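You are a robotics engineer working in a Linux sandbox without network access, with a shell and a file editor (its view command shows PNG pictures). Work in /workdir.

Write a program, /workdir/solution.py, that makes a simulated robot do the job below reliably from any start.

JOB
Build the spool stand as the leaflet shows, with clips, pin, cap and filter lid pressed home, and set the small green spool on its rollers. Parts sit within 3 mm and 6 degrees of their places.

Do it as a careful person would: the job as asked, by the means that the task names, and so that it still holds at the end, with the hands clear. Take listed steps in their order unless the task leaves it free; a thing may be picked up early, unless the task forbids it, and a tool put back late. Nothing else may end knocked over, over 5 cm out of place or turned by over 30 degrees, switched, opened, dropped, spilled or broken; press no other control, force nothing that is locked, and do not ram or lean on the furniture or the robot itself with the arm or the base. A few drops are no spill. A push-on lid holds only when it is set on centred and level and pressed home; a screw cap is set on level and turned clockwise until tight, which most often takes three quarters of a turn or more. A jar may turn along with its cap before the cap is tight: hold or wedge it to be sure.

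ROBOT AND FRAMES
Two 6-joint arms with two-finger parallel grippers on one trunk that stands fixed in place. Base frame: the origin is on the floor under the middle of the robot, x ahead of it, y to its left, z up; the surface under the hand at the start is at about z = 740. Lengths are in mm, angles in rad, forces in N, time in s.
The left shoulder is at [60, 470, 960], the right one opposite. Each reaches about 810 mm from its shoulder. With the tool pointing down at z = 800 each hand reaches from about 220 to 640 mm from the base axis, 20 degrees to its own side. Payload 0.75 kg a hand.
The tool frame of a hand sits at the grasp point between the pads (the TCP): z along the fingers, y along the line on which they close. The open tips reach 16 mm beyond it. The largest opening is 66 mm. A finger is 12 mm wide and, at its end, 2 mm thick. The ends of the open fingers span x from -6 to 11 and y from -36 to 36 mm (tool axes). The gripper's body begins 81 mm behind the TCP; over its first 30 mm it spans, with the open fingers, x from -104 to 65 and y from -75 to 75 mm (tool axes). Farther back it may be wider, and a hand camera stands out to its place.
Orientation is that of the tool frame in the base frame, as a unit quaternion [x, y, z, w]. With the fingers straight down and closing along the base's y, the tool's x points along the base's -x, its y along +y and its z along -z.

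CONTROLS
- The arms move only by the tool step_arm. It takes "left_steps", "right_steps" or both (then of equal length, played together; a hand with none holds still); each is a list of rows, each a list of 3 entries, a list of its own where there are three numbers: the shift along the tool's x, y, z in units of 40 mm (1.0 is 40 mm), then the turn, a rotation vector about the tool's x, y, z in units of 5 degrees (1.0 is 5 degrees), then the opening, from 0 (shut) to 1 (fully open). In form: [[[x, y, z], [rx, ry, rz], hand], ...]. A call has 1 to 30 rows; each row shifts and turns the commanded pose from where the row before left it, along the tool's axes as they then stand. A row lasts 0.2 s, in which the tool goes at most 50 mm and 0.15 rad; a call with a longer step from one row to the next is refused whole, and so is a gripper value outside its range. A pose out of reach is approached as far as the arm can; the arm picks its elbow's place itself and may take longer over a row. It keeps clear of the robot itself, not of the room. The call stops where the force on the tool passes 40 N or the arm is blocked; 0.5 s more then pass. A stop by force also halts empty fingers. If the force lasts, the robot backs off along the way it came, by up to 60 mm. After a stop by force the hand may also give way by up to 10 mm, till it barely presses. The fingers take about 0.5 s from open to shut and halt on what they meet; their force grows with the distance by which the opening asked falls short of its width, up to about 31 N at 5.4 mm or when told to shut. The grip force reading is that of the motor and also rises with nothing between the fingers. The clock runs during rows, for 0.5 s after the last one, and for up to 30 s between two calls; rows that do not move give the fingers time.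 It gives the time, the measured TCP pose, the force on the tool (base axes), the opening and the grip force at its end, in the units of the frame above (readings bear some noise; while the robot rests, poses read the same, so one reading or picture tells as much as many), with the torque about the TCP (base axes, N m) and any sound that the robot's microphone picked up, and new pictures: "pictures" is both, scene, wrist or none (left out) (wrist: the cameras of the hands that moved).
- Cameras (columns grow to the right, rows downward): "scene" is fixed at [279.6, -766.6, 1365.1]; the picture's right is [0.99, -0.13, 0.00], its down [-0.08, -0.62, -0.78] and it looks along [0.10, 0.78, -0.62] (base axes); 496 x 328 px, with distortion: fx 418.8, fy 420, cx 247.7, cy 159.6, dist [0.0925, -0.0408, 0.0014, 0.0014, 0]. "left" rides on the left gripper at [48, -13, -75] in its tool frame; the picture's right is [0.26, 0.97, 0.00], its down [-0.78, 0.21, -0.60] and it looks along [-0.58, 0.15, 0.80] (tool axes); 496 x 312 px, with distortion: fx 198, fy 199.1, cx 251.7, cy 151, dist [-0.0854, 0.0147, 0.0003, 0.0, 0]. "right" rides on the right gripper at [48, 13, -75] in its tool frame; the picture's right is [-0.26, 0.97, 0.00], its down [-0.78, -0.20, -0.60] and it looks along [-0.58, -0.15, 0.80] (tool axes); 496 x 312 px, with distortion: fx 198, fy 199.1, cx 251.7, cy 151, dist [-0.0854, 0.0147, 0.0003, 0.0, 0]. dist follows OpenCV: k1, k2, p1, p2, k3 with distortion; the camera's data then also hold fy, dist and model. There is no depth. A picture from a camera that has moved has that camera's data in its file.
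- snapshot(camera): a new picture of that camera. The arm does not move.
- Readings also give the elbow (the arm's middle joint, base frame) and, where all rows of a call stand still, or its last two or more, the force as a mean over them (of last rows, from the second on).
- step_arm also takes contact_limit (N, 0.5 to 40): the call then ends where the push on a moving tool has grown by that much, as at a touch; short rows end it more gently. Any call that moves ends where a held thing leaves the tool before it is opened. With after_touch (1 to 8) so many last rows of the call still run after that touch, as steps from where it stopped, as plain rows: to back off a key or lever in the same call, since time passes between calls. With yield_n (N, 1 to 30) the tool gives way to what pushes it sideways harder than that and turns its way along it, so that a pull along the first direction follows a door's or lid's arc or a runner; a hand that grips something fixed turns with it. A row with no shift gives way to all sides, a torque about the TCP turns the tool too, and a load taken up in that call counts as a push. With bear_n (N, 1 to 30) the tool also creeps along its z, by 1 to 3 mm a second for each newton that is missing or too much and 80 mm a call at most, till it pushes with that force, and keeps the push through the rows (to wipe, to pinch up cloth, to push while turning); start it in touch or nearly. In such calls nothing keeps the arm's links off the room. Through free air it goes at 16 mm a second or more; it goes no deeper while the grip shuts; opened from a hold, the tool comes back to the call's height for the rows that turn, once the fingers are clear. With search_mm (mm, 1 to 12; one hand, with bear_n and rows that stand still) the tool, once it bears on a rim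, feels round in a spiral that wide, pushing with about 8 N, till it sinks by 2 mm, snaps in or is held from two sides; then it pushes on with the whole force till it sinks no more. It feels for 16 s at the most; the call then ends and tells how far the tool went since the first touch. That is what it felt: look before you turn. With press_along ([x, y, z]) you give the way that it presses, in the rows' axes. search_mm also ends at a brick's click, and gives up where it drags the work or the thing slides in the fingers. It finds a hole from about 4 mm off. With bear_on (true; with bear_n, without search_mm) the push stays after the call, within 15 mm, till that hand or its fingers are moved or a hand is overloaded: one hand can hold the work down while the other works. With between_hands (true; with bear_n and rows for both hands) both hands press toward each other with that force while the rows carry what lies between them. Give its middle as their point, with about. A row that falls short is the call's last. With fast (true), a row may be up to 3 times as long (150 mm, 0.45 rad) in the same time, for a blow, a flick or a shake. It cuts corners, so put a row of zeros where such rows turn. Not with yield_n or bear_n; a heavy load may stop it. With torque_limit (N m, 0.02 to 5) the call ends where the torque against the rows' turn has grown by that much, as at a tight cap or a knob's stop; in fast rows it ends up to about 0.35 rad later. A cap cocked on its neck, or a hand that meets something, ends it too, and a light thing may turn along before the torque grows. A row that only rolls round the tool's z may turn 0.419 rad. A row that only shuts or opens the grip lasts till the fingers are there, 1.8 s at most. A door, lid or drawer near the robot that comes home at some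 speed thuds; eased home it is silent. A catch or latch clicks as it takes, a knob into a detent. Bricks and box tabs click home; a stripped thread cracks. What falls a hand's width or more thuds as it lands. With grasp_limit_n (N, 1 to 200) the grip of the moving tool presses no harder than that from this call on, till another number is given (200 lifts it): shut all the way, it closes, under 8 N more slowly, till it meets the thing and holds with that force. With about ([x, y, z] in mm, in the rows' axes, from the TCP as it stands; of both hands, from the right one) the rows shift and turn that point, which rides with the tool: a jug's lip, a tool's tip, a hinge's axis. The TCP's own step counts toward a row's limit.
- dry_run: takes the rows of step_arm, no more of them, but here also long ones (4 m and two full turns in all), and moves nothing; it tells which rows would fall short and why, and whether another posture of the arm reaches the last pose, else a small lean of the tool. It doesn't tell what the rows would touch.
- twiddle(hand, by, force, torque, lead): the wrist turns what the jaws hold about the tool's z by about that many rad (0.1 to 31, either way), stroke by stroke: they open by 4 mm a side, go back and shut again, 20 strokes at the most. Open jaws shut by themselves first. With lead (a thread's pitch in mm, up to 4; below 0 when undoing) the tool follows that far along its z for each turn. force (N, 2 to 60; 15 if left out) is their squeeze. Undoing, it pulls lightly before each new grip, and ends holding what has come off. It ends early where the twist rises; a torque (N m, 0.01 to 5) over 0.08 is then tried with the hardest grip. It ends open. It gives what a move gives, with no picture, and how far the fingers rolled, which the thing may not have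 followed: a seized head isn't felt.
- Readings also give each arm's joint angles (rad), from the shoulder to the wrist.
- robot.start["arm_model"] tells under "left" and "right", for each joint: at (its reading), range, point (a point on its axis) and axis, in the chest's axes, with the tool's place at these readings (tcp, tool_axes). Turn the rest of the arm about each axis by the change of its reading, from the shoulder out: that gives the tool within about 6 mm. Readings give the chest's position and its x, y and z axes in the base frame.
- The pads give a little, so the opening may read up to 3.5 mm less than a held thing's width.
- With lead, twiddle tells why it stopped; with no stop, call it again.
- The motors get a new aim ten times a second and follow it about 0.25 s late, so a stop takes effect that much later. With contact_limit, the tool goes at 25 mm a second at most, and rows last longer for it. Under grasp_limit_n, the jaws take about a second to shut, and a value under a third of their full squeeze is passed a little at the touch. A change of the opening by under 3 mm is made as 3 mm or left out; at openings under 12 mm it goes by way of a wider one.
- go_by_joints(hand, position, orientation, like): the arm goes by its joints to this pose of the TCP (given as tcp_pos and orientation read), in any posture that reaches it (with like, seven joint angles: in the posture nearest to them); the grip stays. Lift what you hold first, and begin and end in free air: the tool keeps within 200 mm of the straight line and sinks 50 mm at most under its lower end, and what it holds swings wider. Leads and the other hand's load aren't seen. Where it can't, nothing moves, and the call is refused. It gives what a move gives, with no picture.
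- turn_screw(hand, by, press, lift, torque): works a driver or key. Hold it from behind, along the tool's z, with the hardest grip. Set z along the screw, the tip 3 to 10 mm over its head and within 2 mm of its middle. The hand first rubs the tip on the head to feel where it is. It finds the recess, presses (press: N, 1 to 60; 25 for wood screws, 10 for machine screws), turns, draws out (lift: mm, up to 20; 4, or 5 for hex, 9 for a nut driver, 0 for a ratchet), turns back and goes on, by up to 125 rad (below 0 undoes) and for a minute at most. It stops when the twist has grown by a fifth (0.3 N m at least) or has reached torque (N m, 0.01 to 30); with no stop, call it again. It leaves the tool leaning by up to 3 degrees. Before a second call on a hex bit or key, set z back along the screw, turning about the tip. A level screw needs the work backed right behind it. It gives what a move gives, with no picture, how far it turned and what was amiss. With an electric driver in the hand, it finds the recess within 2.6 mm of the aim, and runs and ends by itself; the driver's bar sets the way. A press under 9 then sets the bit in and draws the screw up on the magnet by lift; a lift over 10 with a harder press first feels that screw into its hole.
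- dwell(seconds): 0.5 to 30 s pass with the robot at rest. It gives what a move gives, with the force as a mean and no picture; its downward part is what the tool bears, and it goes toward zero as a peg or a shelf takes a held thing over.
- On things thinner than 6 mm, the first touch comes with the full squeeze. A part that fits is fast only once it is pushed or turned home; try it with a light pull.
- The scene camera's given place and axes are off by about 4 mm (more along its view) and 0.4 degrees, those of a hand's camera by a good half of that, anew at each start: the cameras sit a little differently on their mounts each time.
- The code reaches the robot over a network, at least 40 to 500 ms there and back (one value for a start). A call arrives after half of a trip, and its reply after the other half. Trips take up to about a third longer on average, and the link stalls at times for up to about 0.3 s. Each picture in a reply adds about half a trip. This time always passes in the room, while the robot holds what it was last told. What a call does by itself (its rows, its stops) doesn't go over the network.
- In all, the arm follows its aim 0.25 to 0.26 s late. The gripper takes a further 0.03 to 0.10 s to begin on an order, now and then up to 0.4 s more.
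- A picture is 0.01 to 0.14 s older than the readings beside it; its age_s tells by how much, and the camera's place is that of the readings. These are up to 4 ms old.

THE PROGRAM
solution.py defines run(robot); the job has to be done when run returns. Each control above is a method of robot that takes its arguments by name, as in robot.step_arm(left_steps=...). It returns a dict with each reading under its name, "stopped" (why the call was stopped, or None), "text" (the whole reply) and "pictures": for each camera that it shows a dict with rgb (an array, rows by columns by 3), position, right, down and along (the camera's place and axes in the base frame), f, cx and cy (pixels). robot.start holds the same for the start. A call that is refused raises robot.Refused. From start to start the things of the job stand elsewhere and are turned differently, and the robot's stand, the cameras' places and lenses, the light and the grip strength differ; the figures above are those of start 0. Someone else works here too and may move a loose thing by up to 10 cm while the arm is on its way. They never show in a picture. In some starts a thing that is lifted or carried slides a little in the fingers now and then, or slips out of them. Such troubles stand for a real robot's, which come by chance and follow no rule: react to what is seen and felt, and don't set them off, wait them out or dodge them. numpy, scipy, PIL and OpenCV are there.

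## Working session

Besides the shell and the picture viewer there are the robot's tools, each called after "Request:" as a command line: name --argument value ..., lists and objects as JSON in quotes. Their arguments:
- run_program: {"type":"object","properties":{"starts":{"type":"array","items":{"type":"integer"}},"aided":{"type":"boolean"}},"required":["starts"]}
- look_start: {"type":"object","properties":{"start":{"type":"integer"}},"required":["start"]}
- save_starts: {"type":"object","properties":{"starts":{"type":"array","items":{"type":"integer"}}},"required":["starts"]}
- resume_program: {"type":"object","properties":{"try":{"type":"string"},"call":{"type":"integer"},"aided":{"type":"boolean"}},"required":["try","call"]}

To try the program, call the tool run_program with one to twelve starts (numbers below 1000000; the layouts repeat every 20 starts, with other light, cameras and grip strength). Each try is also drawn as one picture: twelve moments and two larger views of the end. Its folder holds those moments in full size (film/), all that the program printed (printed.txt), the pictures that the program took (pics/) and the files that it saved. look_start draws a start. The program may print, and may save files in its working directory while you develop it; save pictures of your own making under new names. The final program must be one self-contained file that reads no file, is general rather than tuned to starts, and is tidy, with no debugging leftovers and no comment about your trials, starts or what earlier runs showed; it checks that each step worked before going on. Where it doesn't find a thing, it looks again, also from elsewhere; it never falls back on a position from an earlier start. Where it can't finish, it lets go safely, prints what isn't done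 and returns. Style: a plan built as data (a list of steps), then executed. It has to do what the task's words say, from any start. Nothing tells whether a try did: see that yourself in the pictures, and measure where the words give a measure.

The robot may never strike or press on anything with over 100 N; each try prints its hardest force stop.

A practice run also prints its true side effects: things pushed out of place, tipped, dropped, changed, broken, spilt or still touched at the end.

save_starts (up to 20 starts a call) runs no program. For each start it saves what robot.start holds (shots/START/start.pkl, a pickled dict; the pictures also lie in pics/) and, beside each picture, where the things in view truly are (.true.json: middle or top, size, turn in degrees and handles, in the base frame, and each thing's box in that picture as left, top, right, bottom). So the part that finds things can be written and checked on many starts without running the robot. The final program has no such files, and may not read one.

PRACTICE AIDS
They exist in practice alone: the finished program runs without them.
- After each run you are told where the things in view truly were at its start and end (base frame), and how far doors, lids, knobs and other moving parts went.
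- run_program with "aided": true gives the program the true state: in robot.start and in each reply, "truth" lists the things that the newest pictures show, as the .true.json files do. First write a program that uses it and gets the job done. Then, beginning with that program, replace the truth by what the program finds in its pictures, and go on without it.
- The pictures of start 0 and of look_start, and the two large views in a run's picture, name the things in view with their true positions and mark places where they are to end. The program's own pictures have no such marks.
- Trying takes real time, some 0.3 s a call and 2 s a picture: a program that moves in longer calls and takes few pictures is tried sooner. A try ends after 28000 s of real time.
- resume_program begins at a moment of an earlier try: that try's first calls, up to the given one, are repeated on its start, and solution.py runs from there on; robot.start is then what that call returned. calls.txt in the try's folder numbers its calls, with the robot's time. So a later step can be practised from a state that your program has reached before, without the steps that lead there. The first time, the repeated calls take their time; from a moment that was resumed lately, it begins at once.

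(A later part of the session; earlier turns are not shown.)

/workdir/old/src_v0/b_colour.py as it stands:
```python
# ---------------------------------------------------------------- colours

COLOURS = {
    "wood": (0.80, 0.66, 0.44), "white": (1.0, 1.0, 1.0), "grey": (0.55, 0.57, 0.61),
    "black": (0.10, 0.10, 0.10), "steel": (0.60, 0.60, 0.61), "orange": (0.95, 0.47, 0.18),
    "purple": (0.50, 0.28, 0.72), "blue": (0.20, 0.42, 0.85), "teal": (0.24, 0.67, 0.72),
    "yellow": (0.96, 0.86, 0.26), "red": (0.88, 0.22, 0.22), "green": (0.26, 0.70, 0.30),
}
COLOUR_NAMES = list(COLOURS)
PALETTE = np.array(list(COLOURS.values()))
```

```bash
cd /workdir && cat src/a_head.py src/b_colour.py src/c_solid.py src/d_shapes.py
```

```text
"""Builds the spool stand with two arms, guided by the hand cameras.

Lengths are in mm, angles in rad unless a name says degrees; poses are 4x4 matrices.
"""
from dataclasses import dataclass

import cv2
import numpy as np
from scipy.spatial import ConvexHull
from scipy.spatial.transform import Rotation

# ---------------------------------------------------------------- poses

DEG = np.pi / 180
X, Y, Z = np.eye(3)


def pose(position=(0, 0, 0), turn=(0, 0, 0)):
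    """A pose from a position and a rotation vector or matrix."""
    turn = np.asarray(turn, float)
    T = np.eye(4)
    T[:3, :3] = turn if turn.ndim == 2 else cv2.Rodrigues(turn)[0]
    T[:3, 3] = position
    return T


def shift(x=0.0, y=0.0, z=0.0):
    return pose((x, y, z))


def spin(axis, angle):
    return pose(turn=np.asarray(axis, float) * angle)


def inverse(T):
    return pose(-T[:3, :3].T @ T[:3, 3], T[:3, :3].T)


def carry(T, points):
    return np.asarray(points, float) @ T[:3, :3].T + T[:3, 3]


def rotvec(T):
    return Rotation.from_matrix(T[:3, :3]).as_rotvec()


def gap(A, B):
    """Shift and turn, in the outer axes, that take pose A to pose B."""
    return np.r_[B[:3, 3] - A[:3, 3], rotvec(B[:3, :3] @ A[:3, :3].T)]


def nudge(T, step):
    """Pose T shifted and turned about its own origin, in the outer axes."""
    return pose(T[:3, 3] + step[:3], pose(turn=step[3:])[:3, :3] @ T[:3, :3])


def heading(T):
    return np.arctan2(T[1, 0], T[0, 0])


def flat(x, y, z, yaw=0.0):
    return pose((x, y, z), Z * yaw)


def wrap(angle, period=2 * np.pi):
    return (angle + period / 2) % period - period / 2


def skew(v):
    return np.cross(np.eye(3), v)


def unit(v):
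    return v / np.maximum(np.linalg.norm(v, axis=-1, keepdims=True), 1e-12)


# ---------------------------------------------------------------- colours

COLOURS = {
    "black": (0.10, 0.10, 0.10), "grey": (0.48, 0.49, 0.51), "white": (0.9, 0.9, 0.9), "steel": (0.5, 0.5, 0.5),
    "wood": (0.72, 0.62, 0.45), "orange": (0.60, 0.31, 0.15), "red": (0.66, 0.20, 0.19),
    "purple": (0.29, 0.17, 0.44), "blue": (0.21, 0.37, 0.66), "teal": (0.20, 0.53, 0.56),
    "yellow": (0.72, 0.64, 0.21), "green": (0.19, 0.46, 0.22),
}
COLOUR = {name: index for index, name in enumerate(COLOURS)}
PALETTE = np.array(list(COLOURS.values()))
GAMMA = 2.2


def wood_colour(rgb):
    """The table's colour in a picture, or None where too little of it shows."""
    hue, saturation, value = cv2.split(cv2.cvtColor(rgb, cv2.COLOR_RGB2HSV))
    wooden = (hue > 24) & (hue < 75) & (saturation > 0.25) & (saturation < 0.62) & (value > 0.3)
    return np.median(rgb[wooden], 0) if wooden.mean() > 0.03 else None


def name_colours(rgb):
    """The index of the nearest colour for each pixel of a balanced picture."""
    smooth = cv2.GaussianBlur(rgb, (0, 0), 0.8)
    labels = (unit(smooth) @ unit(PALETTE).T).argmax(-1)
    value = smooth.max(-1)
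    plain = (labels <= COLOUR["steel"]) | (value < np.where(labels == COLOUR["wood"], 0.42, 0.1))
    around = cv2.medianBlur(np.uint8(np.minimum(value, 0.55) * 255), 45) / 255
    dark = value < np.maximum(0.25, 0.75 * around)
    shade = np.select([dark, value < 0.66], [COLOUR["black"], COLOUR["grey"]], COLOUR["white"])
    return np.where(plain, shade, labels).astype(np.uint8)


# ---------------------------------------------------------------- solids


@dataclass
class Solid:
    """A box or a cylinder (along its own z), possibly cut out of its shape."""
    round: bool
    at: np.ndarray
    half: np.ndarray
    colour: str = None
    cut: bool = False
    edges: str = "all"

    @property
    def corners(self):
        return carry(self.at, (np.indices((2, 2, 2)).reshape(3, -1).T * 2 - 1) * self.half)

    def span(self, origin, rays):
        """Where rays enter and leave, and the normals there (shape axes)."""
        R = self.at[:3, :3]
        o, d = (origin - self.at[:3, 3]) @ R, rays @ R
        d = np.where(np.abs(d) < 1e-9, 1e-9, d)
        near, far = (-np.sign(d) * self.half - o) / d, (np.sign(d) * self.half - o) / d
        if self.round:
            a, b = d[:, 0] ** 2 + d[:, 1] ** 2, d[:, :2] @ o[:2]
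            root = b * b - a * (o[:2] @ o[:2] - self.half[0] ** 2)
            root = np.where(root > 0, np.sqrt(np.abs(root)), -1e6)
            near[:, :2], far[:, :2] = ((-b - root) / a)[:, None], ((-b + root) / a)[:, None]
        ends = []
        for t, axis, sign in ((near.max(1), near.argmax(1), -1), (far.min(1), far.argmin(1), 1)):
            normal = np.eye(3)[axis] * np.sign(d) * sign
            if self.round:
                normal = np.where(axis[:, None] < 2, unit((o + d * t[:, None]) * (1, 1, 0)), normal)
            ends += [t, normal @ R.T]
        return ends

    def outline(self, eye, spacing):
        """Points and tangents (shape axes) on the edges and, seen from eye, on the limbs."""
        points, tangents = [], []
        levels = (1,) if self.edges == "top" else (1, -1)
        if self.round:
            a = strokes(2 * np.pi * self.half[0], spacing) * np.pi
            for level in levels:
                points.append(np.c_[np.cos(a), np.sin(a), np.full(len(a), level)])
                tangents.append(np.c_[-np.sin(a), np.cos(a), 0 * a])
            o = carry(inverse(self.at), eye)
            ratio = self.half[0] / max(np.hypot(o[0], o[1]), 1e-6)
            if ratio < 1 and self.edges == "all" and not self.cut:
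                s = strokes(2 * self.half[2], spacing)
                for a in np.arctan2(o[1], o[0]) + np.array([1, -1]) * np.arccos(ratio):
                    points.append(np.c_[np.full(len(s), np.cos(a)), np.full(len(s), np.sin(a)), s])
                    tangents.append(np.tile(Z, (len(s), 1)))
        else:
            for axis in range(3 if self.edges == "all" else 2):
                s = strokes(2 * self.half[axis], spacing)
                for u in (1, -1):
                    for v in levels:
                        points.append(np.insert(np.tile([u, v], (len(s), 1)).astype(float), axis, s, 1))
                        tangents.append(np.tile(np.eye(3)[axis], (len(s), 1)))
        return carry(self.at, np.vstack(points) * self.half), np.vstack(tangents) @ self.at[:3, :3].T


class Hull:
    """The convex solid that wraps some points."""
    cut, edges, colour = False, "all", None

    def __init__(self, points):
        hull = ConvexHull(points)
        self.corners, self.planes = hull.points, hull.equations
        self.ridges = [self.corners[np.delete(hull.simplices[a], k)]
                       for a, beside in enumerate(hull.neighbors) for k, b in enumerate(beside)
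                       if a < b and self.planes[a, :3] @ self.planes[b, :3] < 0.99]

    def span(self, origin, rays):
        towards = rays @ self.planes[:, :3].T
        t = -(self.planes[:, :3] @ origin + self.planes[:, 3]) / np.where(np.abs(towards) < 1e-9, 1e-9, towards)
        near, far = np.where(towards < 0, t, -1e9), np.where(towards < 0, 1e9, t)
        return near.max(1), self.planes[near.argmax(1), :3], far.min(1), self.planes[far.argmin(1), :3]

    def outline(self, eye, spacing):
        points = [a + (b - a) * (strokes(np.linalg.norm(b - a), spacing)[:, None] + 1) / 2 for a, b in self.ridges]
        return np.vstack(points), np.repeat([unit(b - a) for a, b in self.ridges], list(map(len, points)), 0)


def strokes(length, spacing):
    """Evenly spaced places between -1 and 1 along a line of this length."""
    count = max(2, int(length / spacing))
    return (np.arange(count) + 0.5) / count * 2 - 1


def box(x, y, z, **more):
    """A box from its extents along the three axes."""
    extent = np.array([x, y, z], float)
    return Solid(False, pose(extent.mean(1)), np.diff(extent)[:, 0] / 2, **more)


def post(diameter, z, x=0.0, y=0.0, **more):
    """An upright cylinder."""
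    return Solid(True, shift(x, y, np.mean(z)), np.array([diameter, diameter, z[1] - z[0]]) / 2, **more)


def shaft(diameter, y, **more):
    """A cylinder along y."""
    at = shift(y=np.mean(y)) @ spin(X, -np.pi / 2)
    return Solid(True, at, np.array([diameter, diameter, y[1] - y[0]]) / 2, **more)


def both(half):
    return -half, half


@dataclass
class Shape:
    colour: str
    solids: list

    def __post_init__(self):
        self.corners = np.vstack([solid.corners for solid in self.solids])
        self.low, self.high = self.corners.min(0), self.corners.max(0)
        self.middle, self.radius = (self.low + self.high) / 2, np.linalg.norm(self.high - self.low) / 2
        for solid in self.solids:
            solid.colour = solid.colour or self.colour

    def hit(self, origin, rays):
        """Distance, normal and colour index where each ray first meets the shape."""
        depth, normal, colour = np.full(len(rays), np.inf), np.zeros_like(rays), np.zeros(len(rays), int)
        cuts = [s.span(origin, rays) for s in self.solids if s.cut]
        for solid in self.solids:
            if solid.cut:
                continue
            t, n, leave, _ = solid.span(origin, rays)
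            for start, _, end, wall in cuts:
                within = (start <= t + 1e-3) & (t < end)
                t, n = np.where(within, end, t), np.where(within[:, None], -wall, n)
            first = (t < leave - 1e-3) & (t > 0) & (t < depth)
            depth[first], normal[first], colour[first] = t[first], n[first], COLOUR[solid.colour]
        return depth, normal, colour


def cast(placed, rays):
    """First hit of camera rays on (shape, pose in the camera's frame) pairs."""
    depth, normal = np.full(len(rays), np.inf), np.zeros_like(rays)
    owner, colour = np.full(len(rays), -1), np.full(len(rays), COLOUR["grey"])
    for index, (shape, T) in enumerate(placed):
        centre = carry(T, shape.middle)
        close = np.flatnonzero(centre @ centre - (rays @ centre) ** 2 < shape.radius ** 2)
        if len(close):
            t, n, c = shape.hit(inverse(T)[:3, 3], rays[close] @ T[:3, :3])
            first = t < depth[close]
            at = close[first]
            depth[at], normal[at], owner[at], colour[at] = t[first], n[first] @ T[:3, :3].T, index, c[first]
    return depth, normal, owner, colour


# ---------------------------------------------------------------- the parts

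TABLE_Z, TRAY_Z, DECK_Z = 740.0, 744.0, 760.0
CRADLE_X, SLOT_Y, POT_X, PIN_X, NOTCH_X = -47.5, 34.0, 51.5, 100.5, 38.0
FINGER_TIP = np.array([[10.4, -0.1, 15.3], [0.4, -0.1, 15.3], [10.4, 1.7, 15.3], [0.4, 1.7, 15.3]])
FINGER_WAIST = np.array([[23.5, 5.7, -44], [-21.1, 5.9, -44], [21.8, 28.6, -44], [-10, 20, -44]])
FINGER_ROOT = np.array([[x, y, z] for y in (4, 27) for x, z in (
    (23, -42), (28, -45), (31, -51), (32, -58), (31, -70), (-27, -70), (-23, -42))], float)


def rounded_plate(x, y, z, corner, **more):
    posts = [post(2 * corner, z, u * (x - corner), v * (y - corner), **more) for u in (1, -1) for v in (1, -1)]
    return [box(both(x), both(y - corner), z, **more), box(both(x - corner), both(y), z, **more)] + posts


def make_shapes():
    """Wheels have their origin on their axis, the base on its top face, the others in the middle of their foot."""
    hole = dict(cut=True, edges="top")
    neck = (FINGER_TIP + FINGER_WAIST) / 2
    fingers = {(name, side): Shape("black", [Hull(np.vstack(ends) * (1, side, 1))])
               for name, ends in (("tip", (FINGER_TIP, neck)), ("blade", (neck, FINGER_WAIST))) for side in (1, -1)}
    return {
        **fingers,
        "base": Shape("white", rounded_plate(122.5, 50, (-20, 0), 10.5, edges="top") + [
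            box((CRADLE_X - 50, CRADLE_X + 50), (y - 4.2, y + 4.2), (-14, 0), **hole) for y in both(SLOT_Y)] + [
            post(31, (-14, 0), POT_X, **hole), post(8.6, (-14, 0), PIN_X, **hole)]),
        "cheek": Shape("orange", [box(both(49.5), both(3.8), (0, 52))] + [
            box((x - 4.5, x + 4.5), both(3.8), (33, 52), cut=True) for x in both(NOTCH_X)]),
        "roller": Shape("purple", [shaft(22, both(25.5)), shaft(28, (25.5, 28.5)), shaft(28, (-28.5, -25.5)),
                                   shaft(8, both(40), colour="steel", edges="none")]),
        "clip": Shape("blue", [box(both(8.8), both(7), (10, 24)), box(both(4.2), both(4), (0, 10), edges="none")]),
        "pot": Shape("teal", [post(30, (0, 34)), post(24, (3, 34), **hole)]),
        "wad": Shape("yellow", [post(22, (0, 30))]),
        "lid": Shape("teal", [post(36, (0, 16))]),
        "pin": Shape("steel", [post(8, (0, 40))]),
        "holder": Shape("black", [box(both(7), both(7), (0, 14)), post(8, (14, 40), colour="steel", edges="none")]),
        "pulley": Shape("red", [post(32, (0, 3.6)), post(26, (3.6, 10.4)), post(32, (10.4, 14)),
                                post(9, (0, 14), **hole)]),
        "cap": Shape("yellow", [post(16, (0, 15))]),
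        "spool": Shape("green", [shaft(140, (19.5, 22.5), colour="black"), shaft(140, (-22.5, -19.5), colour="black"),
                                 shaft(128, both(19.5), edges="none")]),
    }


SHAPES = make_shapes()
REST_HEIGHT = {"base": DECK_Z, "roller": TRAY_Z + 14, "spool": TRAY_Z + 70}
SYMMETRY = {"base": 360, "cheek": 180, "roller": 180, "clip": 180, "spool": 180, "holder": 90}
```

```bash
cd /workdir && cat src/e_view.py src/f_arm.py src/g_belief.py
```

```text
# ---------------------------------------------------------------- pictures


class View:
    """One hand camera's picture, balanced so that the table has its known colour."""

    def __init__(self, picture, cast_colour=None):
        rgb = np.ascontiguousarray(picture["rgb"][..., :3], np.float32) / 255
        wood = wood_colour(rgb)
        self.cast_colour = next(c for c in (cast_colour, wood, COLOURS["wood"]) if c is not None)
        rgb = rgb * np.float32(np.divide(COLOURS["wood"], self.cast_colour))
        if wood is not None:
            rgb *= np.sum(self.cast_colour) / wood.sum()
        self.labels, self.light = name_colours(rgb), rgb ** GAMMA
        self.size = np.array(rgb.shape[1::-1])
        self.focal = np.array([picture["f"], picture.get("fy", picture["f"])], float)
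        self.centre = np.array([picture["cx"], picture["cy"]], float)
        self.dist = np.array(picture.get("dist", np.zeros(5)), float)
        axes = np.c_[picture["right"], picture["down"], picture["along"]]
        self.reported = pose(picture["position"], Rotation.from_matrix(axes).as_matrix())
        self.hidden = np.zeros(rgb.shape[:2], np.uint8)

    def bend(self, xy):
        k1, k2, p1, p2, k3 = self.dist
        x, y = xy[..., 0], xy[..., 1]
        r = x * x + y * y
        radial = 1 + r * (k1 + r * (k2 + r * k3))
        return np.stack([x * radial + 2 * p1 * x * y + p2 * (r + 2 * x * x),
                         y * radial + 2 * p2 * x * y + p1 * (r + 2 * y * y)], -1)

    def project(self, points):
        """Pixels of points given in the camera's frame."""
        xy = np.clip(points[..., :2] / np.maximum(points[..., 2:], 1e-3), -3, 3)
        return self.bend(xy) * self.focal + self.centre

    def rays(self, pixels):
        """Unit rays through pixels, in the camera's frame."""
        goal = (np.asarray(pixels, float) - self.centre) / self.focal
        xy = goal.copy()
        for _ in range(8):
            xy += goal - self.bend(xy)
        return unit(np.concatenate([xy, np.ones_like(xy[..., :1])], -1))

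    def hide(self, points, margin):
        """Marks the pixels that the convex hull of these points (camera's frame) covers."""
        between = (points[:, None, None] + (points - points[:, None])[:, :, None] * np.linspace(0, 1, 5)[:, None])
        outline = cv2.convexHull(np.rint(self.project(between.reshape(-1, 3))).astype(np.int32))
        cv2.fillPoly(self.hidden, [outline], 1)
        cv2.polylines(self.hidden, [outline], True, 1, 2 * margin + 1)

    def shows(self, pixels, margin=2):
        """Which pixels lie in the picture and are not hidden."""
        inside = ((pixels >= margin) & (pixels <= self.size - 1 - margin)).all(-1)
        return inside & (self.read(self.hidden, pixels) == 0)

    def read(self, image, pixels):
        at = np.clip(np.rint(pixels).astype(int), 0, self.size - 1)
        return image[at[..., 1], at[..., 0]]

    def sample(self, pixels):
        grid = np.asarray(pixels, np.float32).reshape(len(pixels), -1, 2)
        found = cv2.remap(self.light, grid, None, cv2.INTER_CUBIC, borderMode=cv2.BORDER_REPLICATE)
        return found.reshape(pixels.shape[:-1] + (3,))


@dataclass
class Edges:
    """Model points that should lie on edges in a picture, and how those edges should look."""
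    points: np.ndarray
    normals: np.ndarray
    outward: np.ndarray
    filters: np.ndarray = None
    signed: np.ndarray = None
    found: np.ndarray = None
    strength: np.ndarray = None

    def search(self, view, T, reach):
        """Looks up to reach pixels to either side of each model point for its edge in the picture."""
        pixels = view.project(carry(T, self.points))
        steps = np.arange(-reach - 1.5, reach + 1.6, 0.5)
        lines = pixels[:, None] + steps[:, None] * self.normals[:, None]
        aside = self.normals[:, None, ::-1] * (1, -1)
        colours = sum(view.sample(lines + k * aside) for k in (-1, 0, 1)) / 3
        profile = (colours * self.filters[:, None]).sum(-1)
        slope = (profile[:, 4:] - profile[:, :-4]) + (profile[:, 3:-1] - profile[:, 1:-3])
        slope = np.where(self.signed[:, None], slope, np.abs(slope)) * view.shows(lines[:, 2:-2])
        steps, middle = steps[3:-3], slope[:, 1:-1]
        grain = 0.004 + 0.05 * np.linalg.norm(colours[:, 3:-3], axis=-1)
        clear = np.clip(middle / grain - 1, 0, None) * (middle >= slope[:, :-2]) * (middle > slope[:, 2:])
        best = (np.sqrt(clear) * np.exp(-0.5 * (steps / (0.9 * reach)) ** 2)).argmax(1)
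        rows = np.arange(len(best))
        low, top, high = slope[rows, best], slope[rows, best + 1], slope[rows, best + 2]
        offset = steps[best] + 0.25 * (high - low) / np.maximum(2 * top - low - high, 1e-6)
        self.strength = np.minimum(clear[rows, best] / 2.5, 1)
        self.found = pixels + np.clip(offset, -reach - 1, reach + 1)[:, None] * self.normals

    def misses(self, view, T):
        """How far each found edge lies from its model point (pixels), and the slope of that by a twist of T."""
        seen = carry(T, self.points)
        pixels = view.project(seen)
        slopes = np.stack([((view.project(seen + 0.01 * a) - pixels) * self.normals).sum(1) * 100
                           for a in (X, Y, Z)], 1)
        return ((self.found - pixels) * self.normals).sum(1), np.c_[slopes, np.cross(seen, slopes)]

    def agreement(self, view, T):
        """The share of the model's edges that the picture bears out."""
        return np.mean((np.abs(self.misses(view, T)[0]) < 1.0) & (self.strength > 0.1))


def visible_edges(view, placed, index, spacing=2.5):
    """The edges of placed[index] that the camera sees, given everything else that is placed."""
    shape, T = placed[index]
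    step = max(0.7, spacing * np.linalg.norm(carry(T, shape.middle)) / view.focal[0])
    outlines = [solid.outline(inverse(T)[:3, 3], step) for solid in shape.solids if solid.edges != "none"]
    points, tangents = (np.vstack(part) for part in zip(*outlines))
    seen = carry(T, points)
    pixels = view.project(seen)
    way = view.project(seen + 0.1 * tangents @ T[:3, :3].T) - pixels
    normals = unit(way[:, ::-1] * (1, -1))
    keep = (seen[:, 2] > 10) & (np.linalg.norm(way, axis=1) * seen[:, 2] > 0.03 * view.focal[0])
    keep &= view.shows(pixels + 2 * normals) & view.shows(pixels - 2 * normals)
    points, pixels, normals, reach = points[keep], pixels[keep], normals[keep], np.linalg.norm(seen[keep], axis=1)
    probes = pixels + np.array([-0.1, 0.1, -1.6, 1.6])[:, None, None] * normals
    depth, facing, owner, colour = (found.reshape((4, len(points)) + found.shape[1:])
                                    for found in cast(placed, view.rays(probes.reshape(-1, 2))))
    slack = 1.0 + 0.012 * reach
    own = (owner[:2] == index) & (np.abs(depth[:2] - reach) < slack)
    keep = own.any(0) & (depth[:2].min(0) > reach - slack) & (colour[:2] == colour[2:]).all(0)
    backdrop = view.read(view.labels, pixels + np.array([-5, 5])[:, None, None] * normals) == COLOUR["wood"]
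    colour = np.where((owner[:2] < 0) & (backdrop | (shape.colour == "white")), COLOUR["wood"], colour[:2])
    before, after = PALETTE[colour] ** GAMMA
    contrast, brighter = unit(after) - unit(before), (after - before).sum(1)
    tinted = np.linalg.norm(contrast, axis=1) > 0.2
    crease = (facing[0] * facing[1]).sum(1) < 0.6
    keep &= (colour[0] != colour[1]) | ((crease | ~own.all(0)) & (colour[0] != COLOUR["black"]))
    keep &= tinted | (((facing[:2] * facing[2:]).sum(-1) > 0.5) | (owner[:2] != index)).all(0)
    on_black = (colour == COLOUR["black"]).any(0)
    tinted &= ~on_black
    sign = np.where(on_black | (np.abs(brighter) > 1.0), np.sign(brighter), 0)
    if shape.colour == "white":
        own &= facing[:2] @ T[:3, 2] > 0.9
        keep &= own.any(0)
        sign = np.where(own[1], 1, -1)
    filters = np.where(tinted[:, None], unit(contrast), unit(before + after) * np.where(sign < 0, -1, 1)[:, None])
    outward = own[0].astype(float) - own[1]
    return Edges(*(part[keep] for part in (points, normals, outward, filters, tinted | (sign != 0))))


@dataclass
class Patch:
    """How well a shape's silhouette covers its colour in a picture, once shifted."""
    overlap: float = 0.0
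    area: float = 0.0
    share: float = 0.0
    pixel: np.ndarray = None
    point: np.ndarray = None

    def __bool__(self):
        return self.pixel is not None

    @property
    def reach(self):
        """How far its edges may still lie from those in the picture."""
        return 4 + 0.16 * np.sqrt(self.area)


def match_patch(view, placed, index, radius):
    """Slides the silhouette of placed[index] by up to radius pixels onto the pixels of its colour."""
    shape, T = placed[index]
    corners = view.project(carry(T, shape.corners))
    rim = 3 + 0.05 * min(np.ptp(corners, axis=0).max(), 150)
    low, high = np.maximum(corners.min(0) - rim, -20), np.minimum(corners.max(0) + rim, view.size + 20)
    if (high - low < 4).any() or carry(T, shape.middle)[2] < 20:
        return Patch()
    stride = max(1, int(np.sqrt(np.prod(high - low) / 1500)))
    pad, low = int(radius / stride) + 1, np.rint(low)
    columns, rows = ((high - low) / stride).astype(int) + 1
    wide = low + stride * np.stack(np.meshgrid(np.arange(-pad, columns + pad), np.arange(-pad, rows + pad)), -1)
    pixels = wide[pad:-pad, pad:-pad].reshape(-1, 2)
    rays = view.rays(pixels)
    depth, facing, owner, colour = cast(placed, rays)
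    alike = colour == COLOUR[shape.colour]
    own = alike & (owner == index)
    if shape.colour == "white":
        own &= np.abs(carry(inverse(T), rays * np.where(own, depth, 0)[:, None])[:, 2]) < 0.5
    if own.sum() < 6:
        return Patch()
    inner = np.float32(own).reshape(rows, columns)
    ring = cv2.dilate(inner, np.ones((2 * int(rim / stride) + 3,) * 2)) * ~alike.reshape(rows, columns)
    shown, right = view.shows(wide, 0), view.read(view.labels, wide) == COLOUR[shape.colour]
    hits, lacks, strays = (cv2.matchTemplate(np.float32(image), np.float32(mask), cv2.TM_CCORR) for image, mask in (
        (shown & right, inner), (shown & ~right, inner), (shown & right, ring)))
    shifts = stride * np.stack(np.meshgrid(*[np.arange(-pad, pad + 1)] * 2), -1)
    worth = hits - lacks - strays - 0.1 * np.sqrt(own.sum()) * np.linalg.norm(shifts, axis=-1) / stride
    best = np.unravel_index(worth.argmax(), worth.shape)
    middle = np.flatnonzero(own)[np.linalg.norm(pixels[own] - pixels[own].mean(0), axis=1).argmin()]
    seen = hits[best] + lacks[best]
    return Patch(hits[best] / max(seen + strays[best], 1), seen * stride ** 2, seen / own.sum(),
                 pixels[middle] + shifts[best], carry(inverse(T), rays[middle] * depth[middle]))


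# ---------------------------------------------------------------- arm kinematics

UPPER_ARM, ELBOW_BEND, FOREARM, HAND_LENGTH = 305.93, 0.1958, 300.0, 199.8
JOINT_RANGES = np.array([[-3.05, 3.05], [-1.81, 1.22], [0.04, 3.1], [-3.05, 3.05], [0.25, 2.19], [-3.05, 3.05]])


def shoulder(side):
    return np.array([60.0, 470.0 if side == "left" else -470.0, 960.0])


def links(side, q):
    """The frames that the six joints turn, and the tool's pose."""
    T, frames = pose(shoulder(side)), []
    for axis, angle, length in zip((Z, Y, Y, Z, Y, Z), q + (0, ELBOW_BEND, -ELBOW_BEND, 0, 0, 0),
                                   (0, UPPER_ARM, FOREARM, 0, 0, HAND_LENGTH)):
        T = T @ spin(axis, angle)
        frames.append((T[:3, 3], T[:3, :3] @ axis))
        T = T @ shift(z=length)
    return frames, T


def tool_pose(side, q):
    return links(side, q)[1]


def joint_twists(side, q):
    """Shift of the origin and turn, in the base frame, for each joint's turn (one per column)."""
    return np.array([np.r_[np.cross(point, axis), axis] for point, axis in links(side, q)[0]]).T


def joints_for(side, T):
    """Joint angles for a tool pose, with the elbow up; too far a pose gives a straight arm."""
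    wrist = T[:3, 3] - T[:3, 2] * HAND_LENGTH - shoulder(side)
    far = min(np.linalg.norm(wrist), UPPER_ARM + FOREARM - 0.01)
    swing, dip = np.arctan2(wrist[1], wrist[0]), np.arctan2(np.hypot(*wrist[:2]), wrist[2])
    upper, fore = (np.arccos(np.clip((a * a + far * far - b * b) / (2 * a * far), -1, 1))
                   for a, b in ((UPPER_ARM, FOREARM), (FOREARM, UPPER_ARM)))
    M = (spin(Z, swing) @ spin(Y, dip + fore))[:3, :3].T @ T[:3, :3]
    return np.array([swing, dip - upper - ELBOW_BEND, upper + fore + ELBOW_BEND, np.arctan2(M[1, 2], M[0, 2]),
                     np.arccos(np.clip(M[2, 2], -1, 1)), np.arctan2(M[2, 1], -M[2, 0])])


def downward(yaw, lean=0.0):
    """The tool pointing down with its camera looking along yaw, its tips leaning that way."""
    return spin(Z, yaw) @ spin(Y, np.pi - lean)


# ---------------------------------------------------------------- estimates


def spread(shift_mm, turn_degrees):
    """Standard deviations of a pose."""
    return np.r_[np.broadcast_to(shift_mm, 3), np.broadcast_to(turn_degrees, 3) * DEG]


class Belief:
    """One joint Gaussian over the errors of all estimates, six numbers each."""

    def __init__(self):
        self.members, self.cov = [], np.zeros((0, 0))

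    def slot(self, member):
        start = 6 * self.members.index(member)
        return slice(start, start + 6)

    def reset(self, member, sigma):
        """Forgets what was known of a member, or takes it in."""
        if member not in self.members:
            self.members.append(member)
            self.cov = np.pad(self.cov, (0, 6))
        self.fade(member, 0.0)
        self.doubt(member, sigma)

    def fade(self, member, kept):
        self.cov[self.slot(member)] *= kept
        self.cov[:, self.slot(member)] *= kept

    def doubt(self, member, sigma):
        self.cov[self.slot(member), self.slot(member)] += np.diag(np.square(sigma))

    def drop(self, member):
        kept = np.delete(np.arange(len(self.cov)), self.slot(member))
        self.cov = self.cov[np.ix_(kept, kept)]
        self.members.remove(member)

    def correct(self, step):
        for member, part in zip(self.members, step.reshape(-1, 6)):
            member.correct(part)

    def save(self):
        return list(self.members), self.cov.copy(), [member.value for member in self.members]

    def restore(self, saved):
        self.members, self.cov = list(saved[0]), saved[1].copy()
        for member, value in zip(self.members, saved[2]):
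            member.value = value

    def twists(self, thing):
        """The twist of a body or hand in the base frame by each of the estimated numbers."""
        twists = np.zeros((6, len(self.cov)))
        while thing is not None:
            for member, part in thing.twists():
                if member in self.members:
                    twists[:, self.slot(member)] += part
            thing = thing.carrier
        return twists

    def slopes(self, camera, body):
        """The twist of a body in a camera's frame by each of the estimated numbers."""
        return adjoint(inverse(camera.pose)) @ (self.twists(body) - self.twists(camera))


def adjoint(T):
    """Takes twists (shift of the origin, turn) out of the frame that T places."""
    return np.block([[T[:3, :3], skew(T[:3, 3]) @ T[:3, :3]], [np.zeros((3, 3)), T[:3, :3]]])


@dataclass(eq=False)
class Angles:
    """What has to be added to an arm's joint readings."""
    value: np.ndarray

    def correct(self, step):
        self.value = self.value + step


@dataclass(eq=False)
class Body:
    """A thing with its pose in the frame of what carries it: a hand, another body, or None for the room."""
    kind: object
    value: np.ndarray
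    carrier: object = None

    @property
    def pose(self):
        return self.value if self.carrier is None else self.carrier.pose @ self.value

    @property
    def position(self):
        return self.pose[:3, 3]

    @property
    def shape(self):
        return SHAPES[self.kind]

    def correct(self, step):
        self.value = nudge(self.value, step)

    def twists(self):
        return [(self, adjoint(self.pose @ pose(turn=self.value[:3, :3].T)))]
```

```bash
cd /workdir && cat src/h_hand.py src/i_sight.py
```

```text
# ---------------------------------------------------------------- hands

FULL_OPENING = 66.0
OFFSET_SIGMA = np.array([0.8, 0.8, 0.8, 2.5, 2.5, 3.0]) * DEG
SLACK_SIGMA = np.array([0.6, 0.8, 0.8, 2.5, 2.5, 2.5]) * 1e-3
DRAG = np.array([[0, -12, 7, 0, -6, 0], [5.5, 13, 4, 0, 0, 0]]).T * 1e-3
DRAG_NOISE = np.array([1.0, 2.0, 3.0, 3.0, 4.0, 3.0]) * 1e-3


class Hand:
    """One arm: its readings, its estimated true pose, and moves that allow for the joints' friction."""
    carrier = None

    def __init__(self, robot, side, belief):
        self.robot, self.side, self.belief = robot, side, belief
        self.offsets, self.slack = Angles(np.zeros(6)), Angles(np.zeros(6))
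        belief.reset(self.offsets, OFFSET_SIGMA)
        belief.reset(self.slack, SLACK_SIGMA)
        self.joints, self.mount, self.cast_colour = None, None, None
        self.take(robot.start)
        self.command, self.grip = self.reading, FULL_OPENING
        self.drag, self.drag_cov = DRAG.copy(), np.tile(np.diag([4e-3, 1e-3]) ** 2, (6, 1, 1))
        self.mount = inverse(self.reading) @ self.view.reported
        self.cast_colour = self.view.cast_colour
        self.camera = Body(None, self.mount, self)
        belief.reset(self.camera, spread(3.0, 0.35))
        self.fingers = [Body((name, side), np.eye(4), self) for name in ("tip", "blade") for side in (1, -1)]

    @property
    def pose(self):
        return tool_pose(self.side, self.joints + self.offsets.value + self.slack.value)

    @property
    def position(self):
        return self.pose[:3, 3]

    def twists(self):
        twists = joint_twists(self.side, self.joints + self.offsets.value)
        return [(self.offsets, twists), (self.slack, twists)]

    def take(self, reply):
        """Takes in the readings and the picture of a reply."""
        self.reply, self.view = reply, None
        self.opening, self.squeeze = reply[self.side + "_opening"], reply[self.side + "_finger_force"]
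        self.force = np.array(reply.get(self.side + "_mean force", reply[self.side + "_contact_force"]))
        turn = Rotation.from_quat(reply[self.side + "_orientation"]).as_matrix()
        if self.side in (reply.get("pictures") or {}):
            self.view = View(reply["pictures"][self.side], self.cast_colour)
            if self.mount is not None:
                turn = (self.view.reported @ inverse(self.mount))[:3, :3]
        self.reading = pose(reply[self.side + "_tcp_pos"], turn)
        before, self.joints = self.joints, joints_for(self.side, self.reading)
        if before is not None:
            kept = np.exp(-np.linalg.norm(self.joints - before) / 0.25)
            self.slack.value = self.slack.value * kept
            self.belief.fade(self.slack, kept)
            self.belief.doubt(self.slack, SLACK_SIGMA * np.sqrt(1 - kept ** 2))
        return reply

    def aim(self, goal):
        """The joint readings at which the tool truly has this pose."""
        return joints_for(self.side, goal) - self.offsets.value - self.slack.value

    def send(self, commands, look=False, **options):
        """Plays commanded poses as rows, one pose each."""
        for first in range(0, len(commands), 30):
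            rows, played = [], [self.command] + commands[first:first + 30]
            for last, command in zip(played, played[1:]):
                step = inverse(last) @ command
                rows.append([list(step[:3, 3] / 40), list(rotvec(step) / DEG / 5), self.grip / FULL_OPENING])
            pictures = {"pictures": "wrist"} if look and first + 30 >= len(commands) else {}
            reply = self.take(self.robot.step_arm(**{self.side + "_steps": rows}, **pictures, **options))
            self.command = played[-1]
            if reply["stopped"] or "out of reach" in reply["text"]:
                self.command = min((nudge(a, gap(a, b) * t) for a, b in zip(played, played[1:])
                                    for t in np.linspace(0, 1, 21)),
                                   key=lambda T: np.linalg.norm(T[:3, 3] - self.reading[:3, 3]))
                self.drag_cov[:, 0, 0] += 5e-3 ** 2
                return False
        return True

    def path(self, start, goal, speed):
        """Poses on the straight way to a goal, rolling the way round that the wrist allows."""
        a, b = joints_for(self.side, start), joints_for(self.side, goal)
        roll = (b[0] - a[0]) - (b[5] - a[5]) - (b[3] * np.cos(b[4]) - a[3] * np.cos(a[4]))
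        roll += wrap(heading(goal) - heading(start) - roll)
        step = gap(start, pose(goal[:3, 3], (spin(Z, -roll) @ goal)[:3, :3]))
        count = int(max(np.linalg.norm(step[:3]), 300 * np.hypot(roll, np.linalg.norm(step[3:]))) / (0.2 * speed)) + 1
        return [nudge(nudge(start, step * t), np.r_[0, 0, 0, 0, 0, roll * t]) for t in np.arange(1, count + 1) / count]

    def go(self, *goals, speed=150.0, look=False, **options):
        """Moves through true tool poses, leading each joint by as much as its friction holds it back."""
        start, joints, commands, way = self.pose, self.joints, [], np.zeros(6)
        for goal in goals:
            for T in self.path(start, goal, speed):
                aim = self.aim(T)
                way, joints = np.clip(0.5 * way + (aim - joints) / 1e-3, -1, 1), aim
                commands += self.bridge(commands[-1] if commands else self.command,
                                        tool_pose(self.side, aim + self.drag[:, 0] + way * self.drag[:, 1]))
            start = goal
        before = self.joints
        arrived = self.send(commands + commands[-1:], look, **options)
        if arrived:
            self.learn_drag(way, np.abs(self.joints - before).max())
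        return arrived

    @staticmethod
    def bridge(last, command):
        """The command, in as many rows as its distance from the last one asks for."""
        step = gap(last, command)
        count = int(max(np.linalg.norm(step[:3]) / 48, np.linalg.norm(step[3:]) / 0.145)) + 1
        return [nudge(last, step * (k + 1) / count) for k in range(count)]

    def learn_drag(self, way, travel):
        """Updates each joint's sag and friction from how far it came to rest behind its command."""
        behind = joints_for(self.side, self.command) - self.joints
        for drag, cov, lag, sign, noise in zip(self.drag, self.drag_cov, behind, way, DRAG_NOISE):
            cov += np.diag([(0.015 * travel) ** 2 + (0.6 * noise) ** 2, (0.001 * travel) ** 2])
            slope = np.array([1.0, sign])
            gain = cov @ slope / (slope @ cov @ slope + noise ** 2)
            drag += gain * (lag - slope @ drag)
            cov -= np.outer(gain, slope @ cov)

    def settle(self, goal, within, tries=4, look=False):
        """Goes to a pose and corrects until the readings put the tool near enough to it."""
        for _ in range(tries):
            self.go(goal, speed=80.0)
            if (np.abs(gap(self.pose, goal)[:3]) < within).all():
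                break
        if look:
            self.snapshot()

    def snapshot(self):
        self.send([self.command], look=True)

    def set_grip(self, opening, look=False, **options):
        self.grip = float(np.clip(opening, 0, FULL_OPENING))
        self.send([self.command] * 3, look, **options)


# ---------------------------------------------------------------- seeing

RESTING = spread((25, 25, 0.3), (0.2, 0.2, 10))
SHOVED = spread((25, 25, 0), (0, 0, 10))
LEAST_AGREEMENT = {"base": 0.8, "holder": 0.4}
WORK_ZONE = np.array([[230, -620], [680, 680]])


class Sight:
    """Finds things in the hands' pictures, and refines their poses together with the arms' calibration."""

    def __init__(self, belief):
        self.belief = belief

    @property
    def bodies(self):
        return [member for member in self.belief.members if isinstance(member, Body) and member.kind]

    def of_kind(self, kind):
        return [body for body in self.bodies if body.kind == kind]

    def placed(self, hand, first):
        """All shapes in the camera's frame, that of the given body first."""
        to_camera = inverse(hand.camera.pose)
        others = [body for body in self.bodies + hand.fingers if body is not first]
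        return [(body.shape, to_camera @ body.pose) for body in [first] + others]

    @staticmethod
    def mask_fingers(hand, parts=(FINGER_ROOT,)):
        hand.view.hidden[:] = 0
        for finger in hand.fingers:
            side = finger.kind[1]
            finger.value = shift(y=side * hand.opening / 2)
            for points in parts:
                hand.view.hide(carry(inverse(hand.camera.value) @ finger.value, points * (1, side, 1)), 3)

    def mask_whole_fingers(self, hand):
        self.mask_fingers(hand, (FINGER_ROOT, np.vstack([FINGER_TIP, FINGER_WAIST])))

    def solve(self, hand, sightings, rounds, scale):
        """Gauss-Newton steps on what the picture shows; returns the information about all estimates."""
        for _ in range(rounds):
            matrix, pull = self.prior.copy(), -self.prior @ self.moved
            for body, edges in sightings:
                miss, slopes = edges.misses(hand.view, inverse(hand.camera.pose) @ body.pose)
                weight = edges.strength / (1 + (miss / scale) ** 2) / max(0.6, scale) ** 2
                slopes = np.c_[slopes, edges.outward]
                H, g = slopes.T @ (slopes * weight[:, None]), slopes.T @ (weight * miss)
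                bloom = H[:6, 6] / (H[6, 6] + 0.35 ** -2)
                A = self.belief.slopes(hand.camera, body)
                matrix += A.T @ (H[:6, :6] - np.outer(bloom, H[6, :6])) @ A
                pull += A.T @ (g[:6] - bloom * g[6])
            step = np.linalg.solve(matrix, pull)
            self.belief.correct(step)
            self.moved += step
        return matrix

    def fit(self, hand, patches, reach):
        """Pulls bodies onto their patches and then onto their edges; returns how well the worst one agrees."""
        self.prior, self.moved = np.linalg.inv(self.belief.cov), np.zeros(len(self.belief.cov))
        sightings = [(body, Edges(np.tile(patch.point, (2, 1)), np.eye(2), np.zeros(2), strength=np.full(2, 8.0),
                                  found=np.tile(patch.pixel, (2, 1)))) for body, patch in patches.items() if patch]
        matrix = self.solve(hand, sightings, 3, 6.0)
        for reach in [*np.geomspace(reach, 2, 1 + round(1.5 * np.log2(reach / 2))), 2]:
            sightings = []
            for body in patches:
                placed = self.placed(hand, body)
                sightings.append((body, visible_edges(hand.view, placed, 0)))
                if len(sightings[-1][1].points) < 8:
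                    return 0.0
                sightings[-1][1].search(hand.view, placed[0][1], reach)
            matrix = self.solve(hand, sightings, 3, 0.22 * reach)
        cov = np.linalg.inv(matrix)
        self.belief.cov, self.sightings = (cov + cov.T) / 2, sightings
        self.surprise = self.moved @ self.prior @ self.moved
        if self.surprise > 45:
            return 0.0
        return min(edges.agreement(hand.view, inverse(hand.camera.pose) @ body.pose) for body, edges in sightings)

    def blur(self, hand, body):
        """How uncertain the place of a body in the picture is, in pixels."""
        middle = carry(inverse(hand.camera.pose) @ body.pose, body.shape.middle)
        slopes = np.c_[np.eye(3), -skew(middle)] @ self.belief.slopes(hand.camera, body)
        across = (np.eye(3) - np.outer(unit(middle), unit(middle))) @ slopes
        return np.sqrt(np.trace(across @ self.belief.cov @ across.T)) * hand.view.focal[0] / max(middle[2], 30)

    def calibrate_camera(self, hand):
        """Places the camera on the hand by the tips of the empty fingers; tells whether they showed clearly."""
        self.mask_fingers(hand)
        saved = self.belief.save()
        patches = {tip: match_patch(hand.view, self.placed(hand, tip), 0, 16) for tip in hand.fingers[:2]}
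        if all(patches.values()) and self.fit(hand, patches, 5) > 0.75:
            return True
        self.belief.restore(saved)
        return False

    def track(self, hand, body, drift=None):
        """Refines a body by the newest picture, if need be allowing for a drift; tells whether it was seen."""
        self.mask_fingers(hand)
        saved = self.belief.save()
        for doubt in [np.zeros(6)] + ([] if drift is None else [drift]):
            self.belief.doubt(body, doubt)
            blur = self.blur(hand, body)
            patch = match_patch(hand.view, self.placed(hand, body), 0, min(3 * blur + 4, 60))
            if patch.overlap > 0.3 and patch.area > 25:
                reach = np.clip(2 * blur + 2, 3, patch.reach)
                self.worth = self.fit(hand, {body: patch if blur > 2.5 else None}, reach)
                if self.worth > LEAST_AGREEMENT.get(body.kind, 0.5):
                    return True
            self.belief.restore(saved)
        return False

    def discover(self, hand, kinds):
        """Takes in the things of these kinds, all of one colour, that show in the picture and are not known yet."""
        self.mask_whole_fingers(hand)
        view, found = hand.view, []
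        mask = np.uint8((view.labels == COLOUR[SHAPES[kinds[0]].colour]) & (view.hidden == 0))
        _, blobs, stats, centres = cv2.connectedComponentsWithStats(
            cv2.morphologyEx(mask, cv2.MORPH_OPEN, np.ones((3, 3))))
        for blob in 1 + np.argsort(-stats[1:, 4])[:30]:
            rays = view.rays(np.argwhere(blobs == blob)[::1 + stats[blob, 4] // 100, ::-1])
            to_camera = inverse(hand.camera.pose)
            if np.mean(cast([(body.shape, to_camera @ body.pose) for body in self.bodies], rays)[2] >= 0) > 0.3:
                continue
            guesses = [guess for kind in kinds for guess in self.guesses(hand, kind, centres[blob], stats[blob, 4])]
            best, saved = None, self.belief.save()
            for body, patch in guesses:
                self.belief.reset(body, RESTING)
                agreement = self.fit(hand, {body: patch}, patch.reach)
                patch = match_patch(view, self.placed(hand, body), 0, 1)
                if (agreement > LEAST_AGREEMENT.get(body.kind, 0.5) and patch.overlap > 0.5 and patch.share > 0.5
                        and (best is None or agreement * patch.overlap > best[0])):
                    best = agreement * patch.overlap, body, self.belief.save()
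                self.belief.restore(saved)
            if best:
                self.belief.restore(best[2])
                found.append(best[1])
                best[1].worth = best[0]
        return found

    def guesses(self, hand, kind, pixel, area):
        """The likeliest poses in which a thing of this kind, standing as it should, could make a blob of colour."""
        shape, view, camera = SHAPES[kind], hand.view, hand.camera.pose
        height = REST_HEIGHT.get(kind, TRAY_Z)
        ray = camera[:3, :3] @ view.rays(pixel)
        distance = (height + shape.solids[0].at[2, 3] - camera[2, 3]) / min(ray[2], -1e-3)
        x, y, _ = camera[:3, 3] + ray * distance
        radius = shape.radius * view.focal[0] / distance
        if not (0.05 < area / radius ** 2 < 8 and (WORK_ZONE[0] < (x, y)).all() and ((x, y) < WORK_ZONE[1]).all()):
            return []
        if kind == "holder":
            ring = pixel + 1.1 * radius * np.array([[np.cos(a), np.sin(a)] for a in np.arange(40) * 9 * DEG])
            if np.mean(view.shows(ring) & (view.read(view.labels, ring) == COLOUR["grey"])) < 0.8:
                return []
        guesses = []
        for yaw in range(0, min(SYMMETRY.get(kind, 1), 180), 15 if shape.radius > 30 else 30):
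            body = Body(kind, flat(x, y, height, yaw * DEG))
            guesses.append((body, match_patch(view, self.placed(hand, body), 0, 4 + 0.5 * radius)))
        guesses = [guess for guess in sorted(guesses, key=lambda guess: -guess[1].overlap)[:2] if guess[1].overlap > 0.3]
        if kind == "base":
            turned = [Body(kind, body.value @ spin(Z, np.pi)) for body, _ in guesses]
            guesses += [(body, match_patch(view, self.placed(hand, body), 0, 4 + 0.5 * radius)) for body in turned]
        return [guess for guess in guesses if guess[1]]
```

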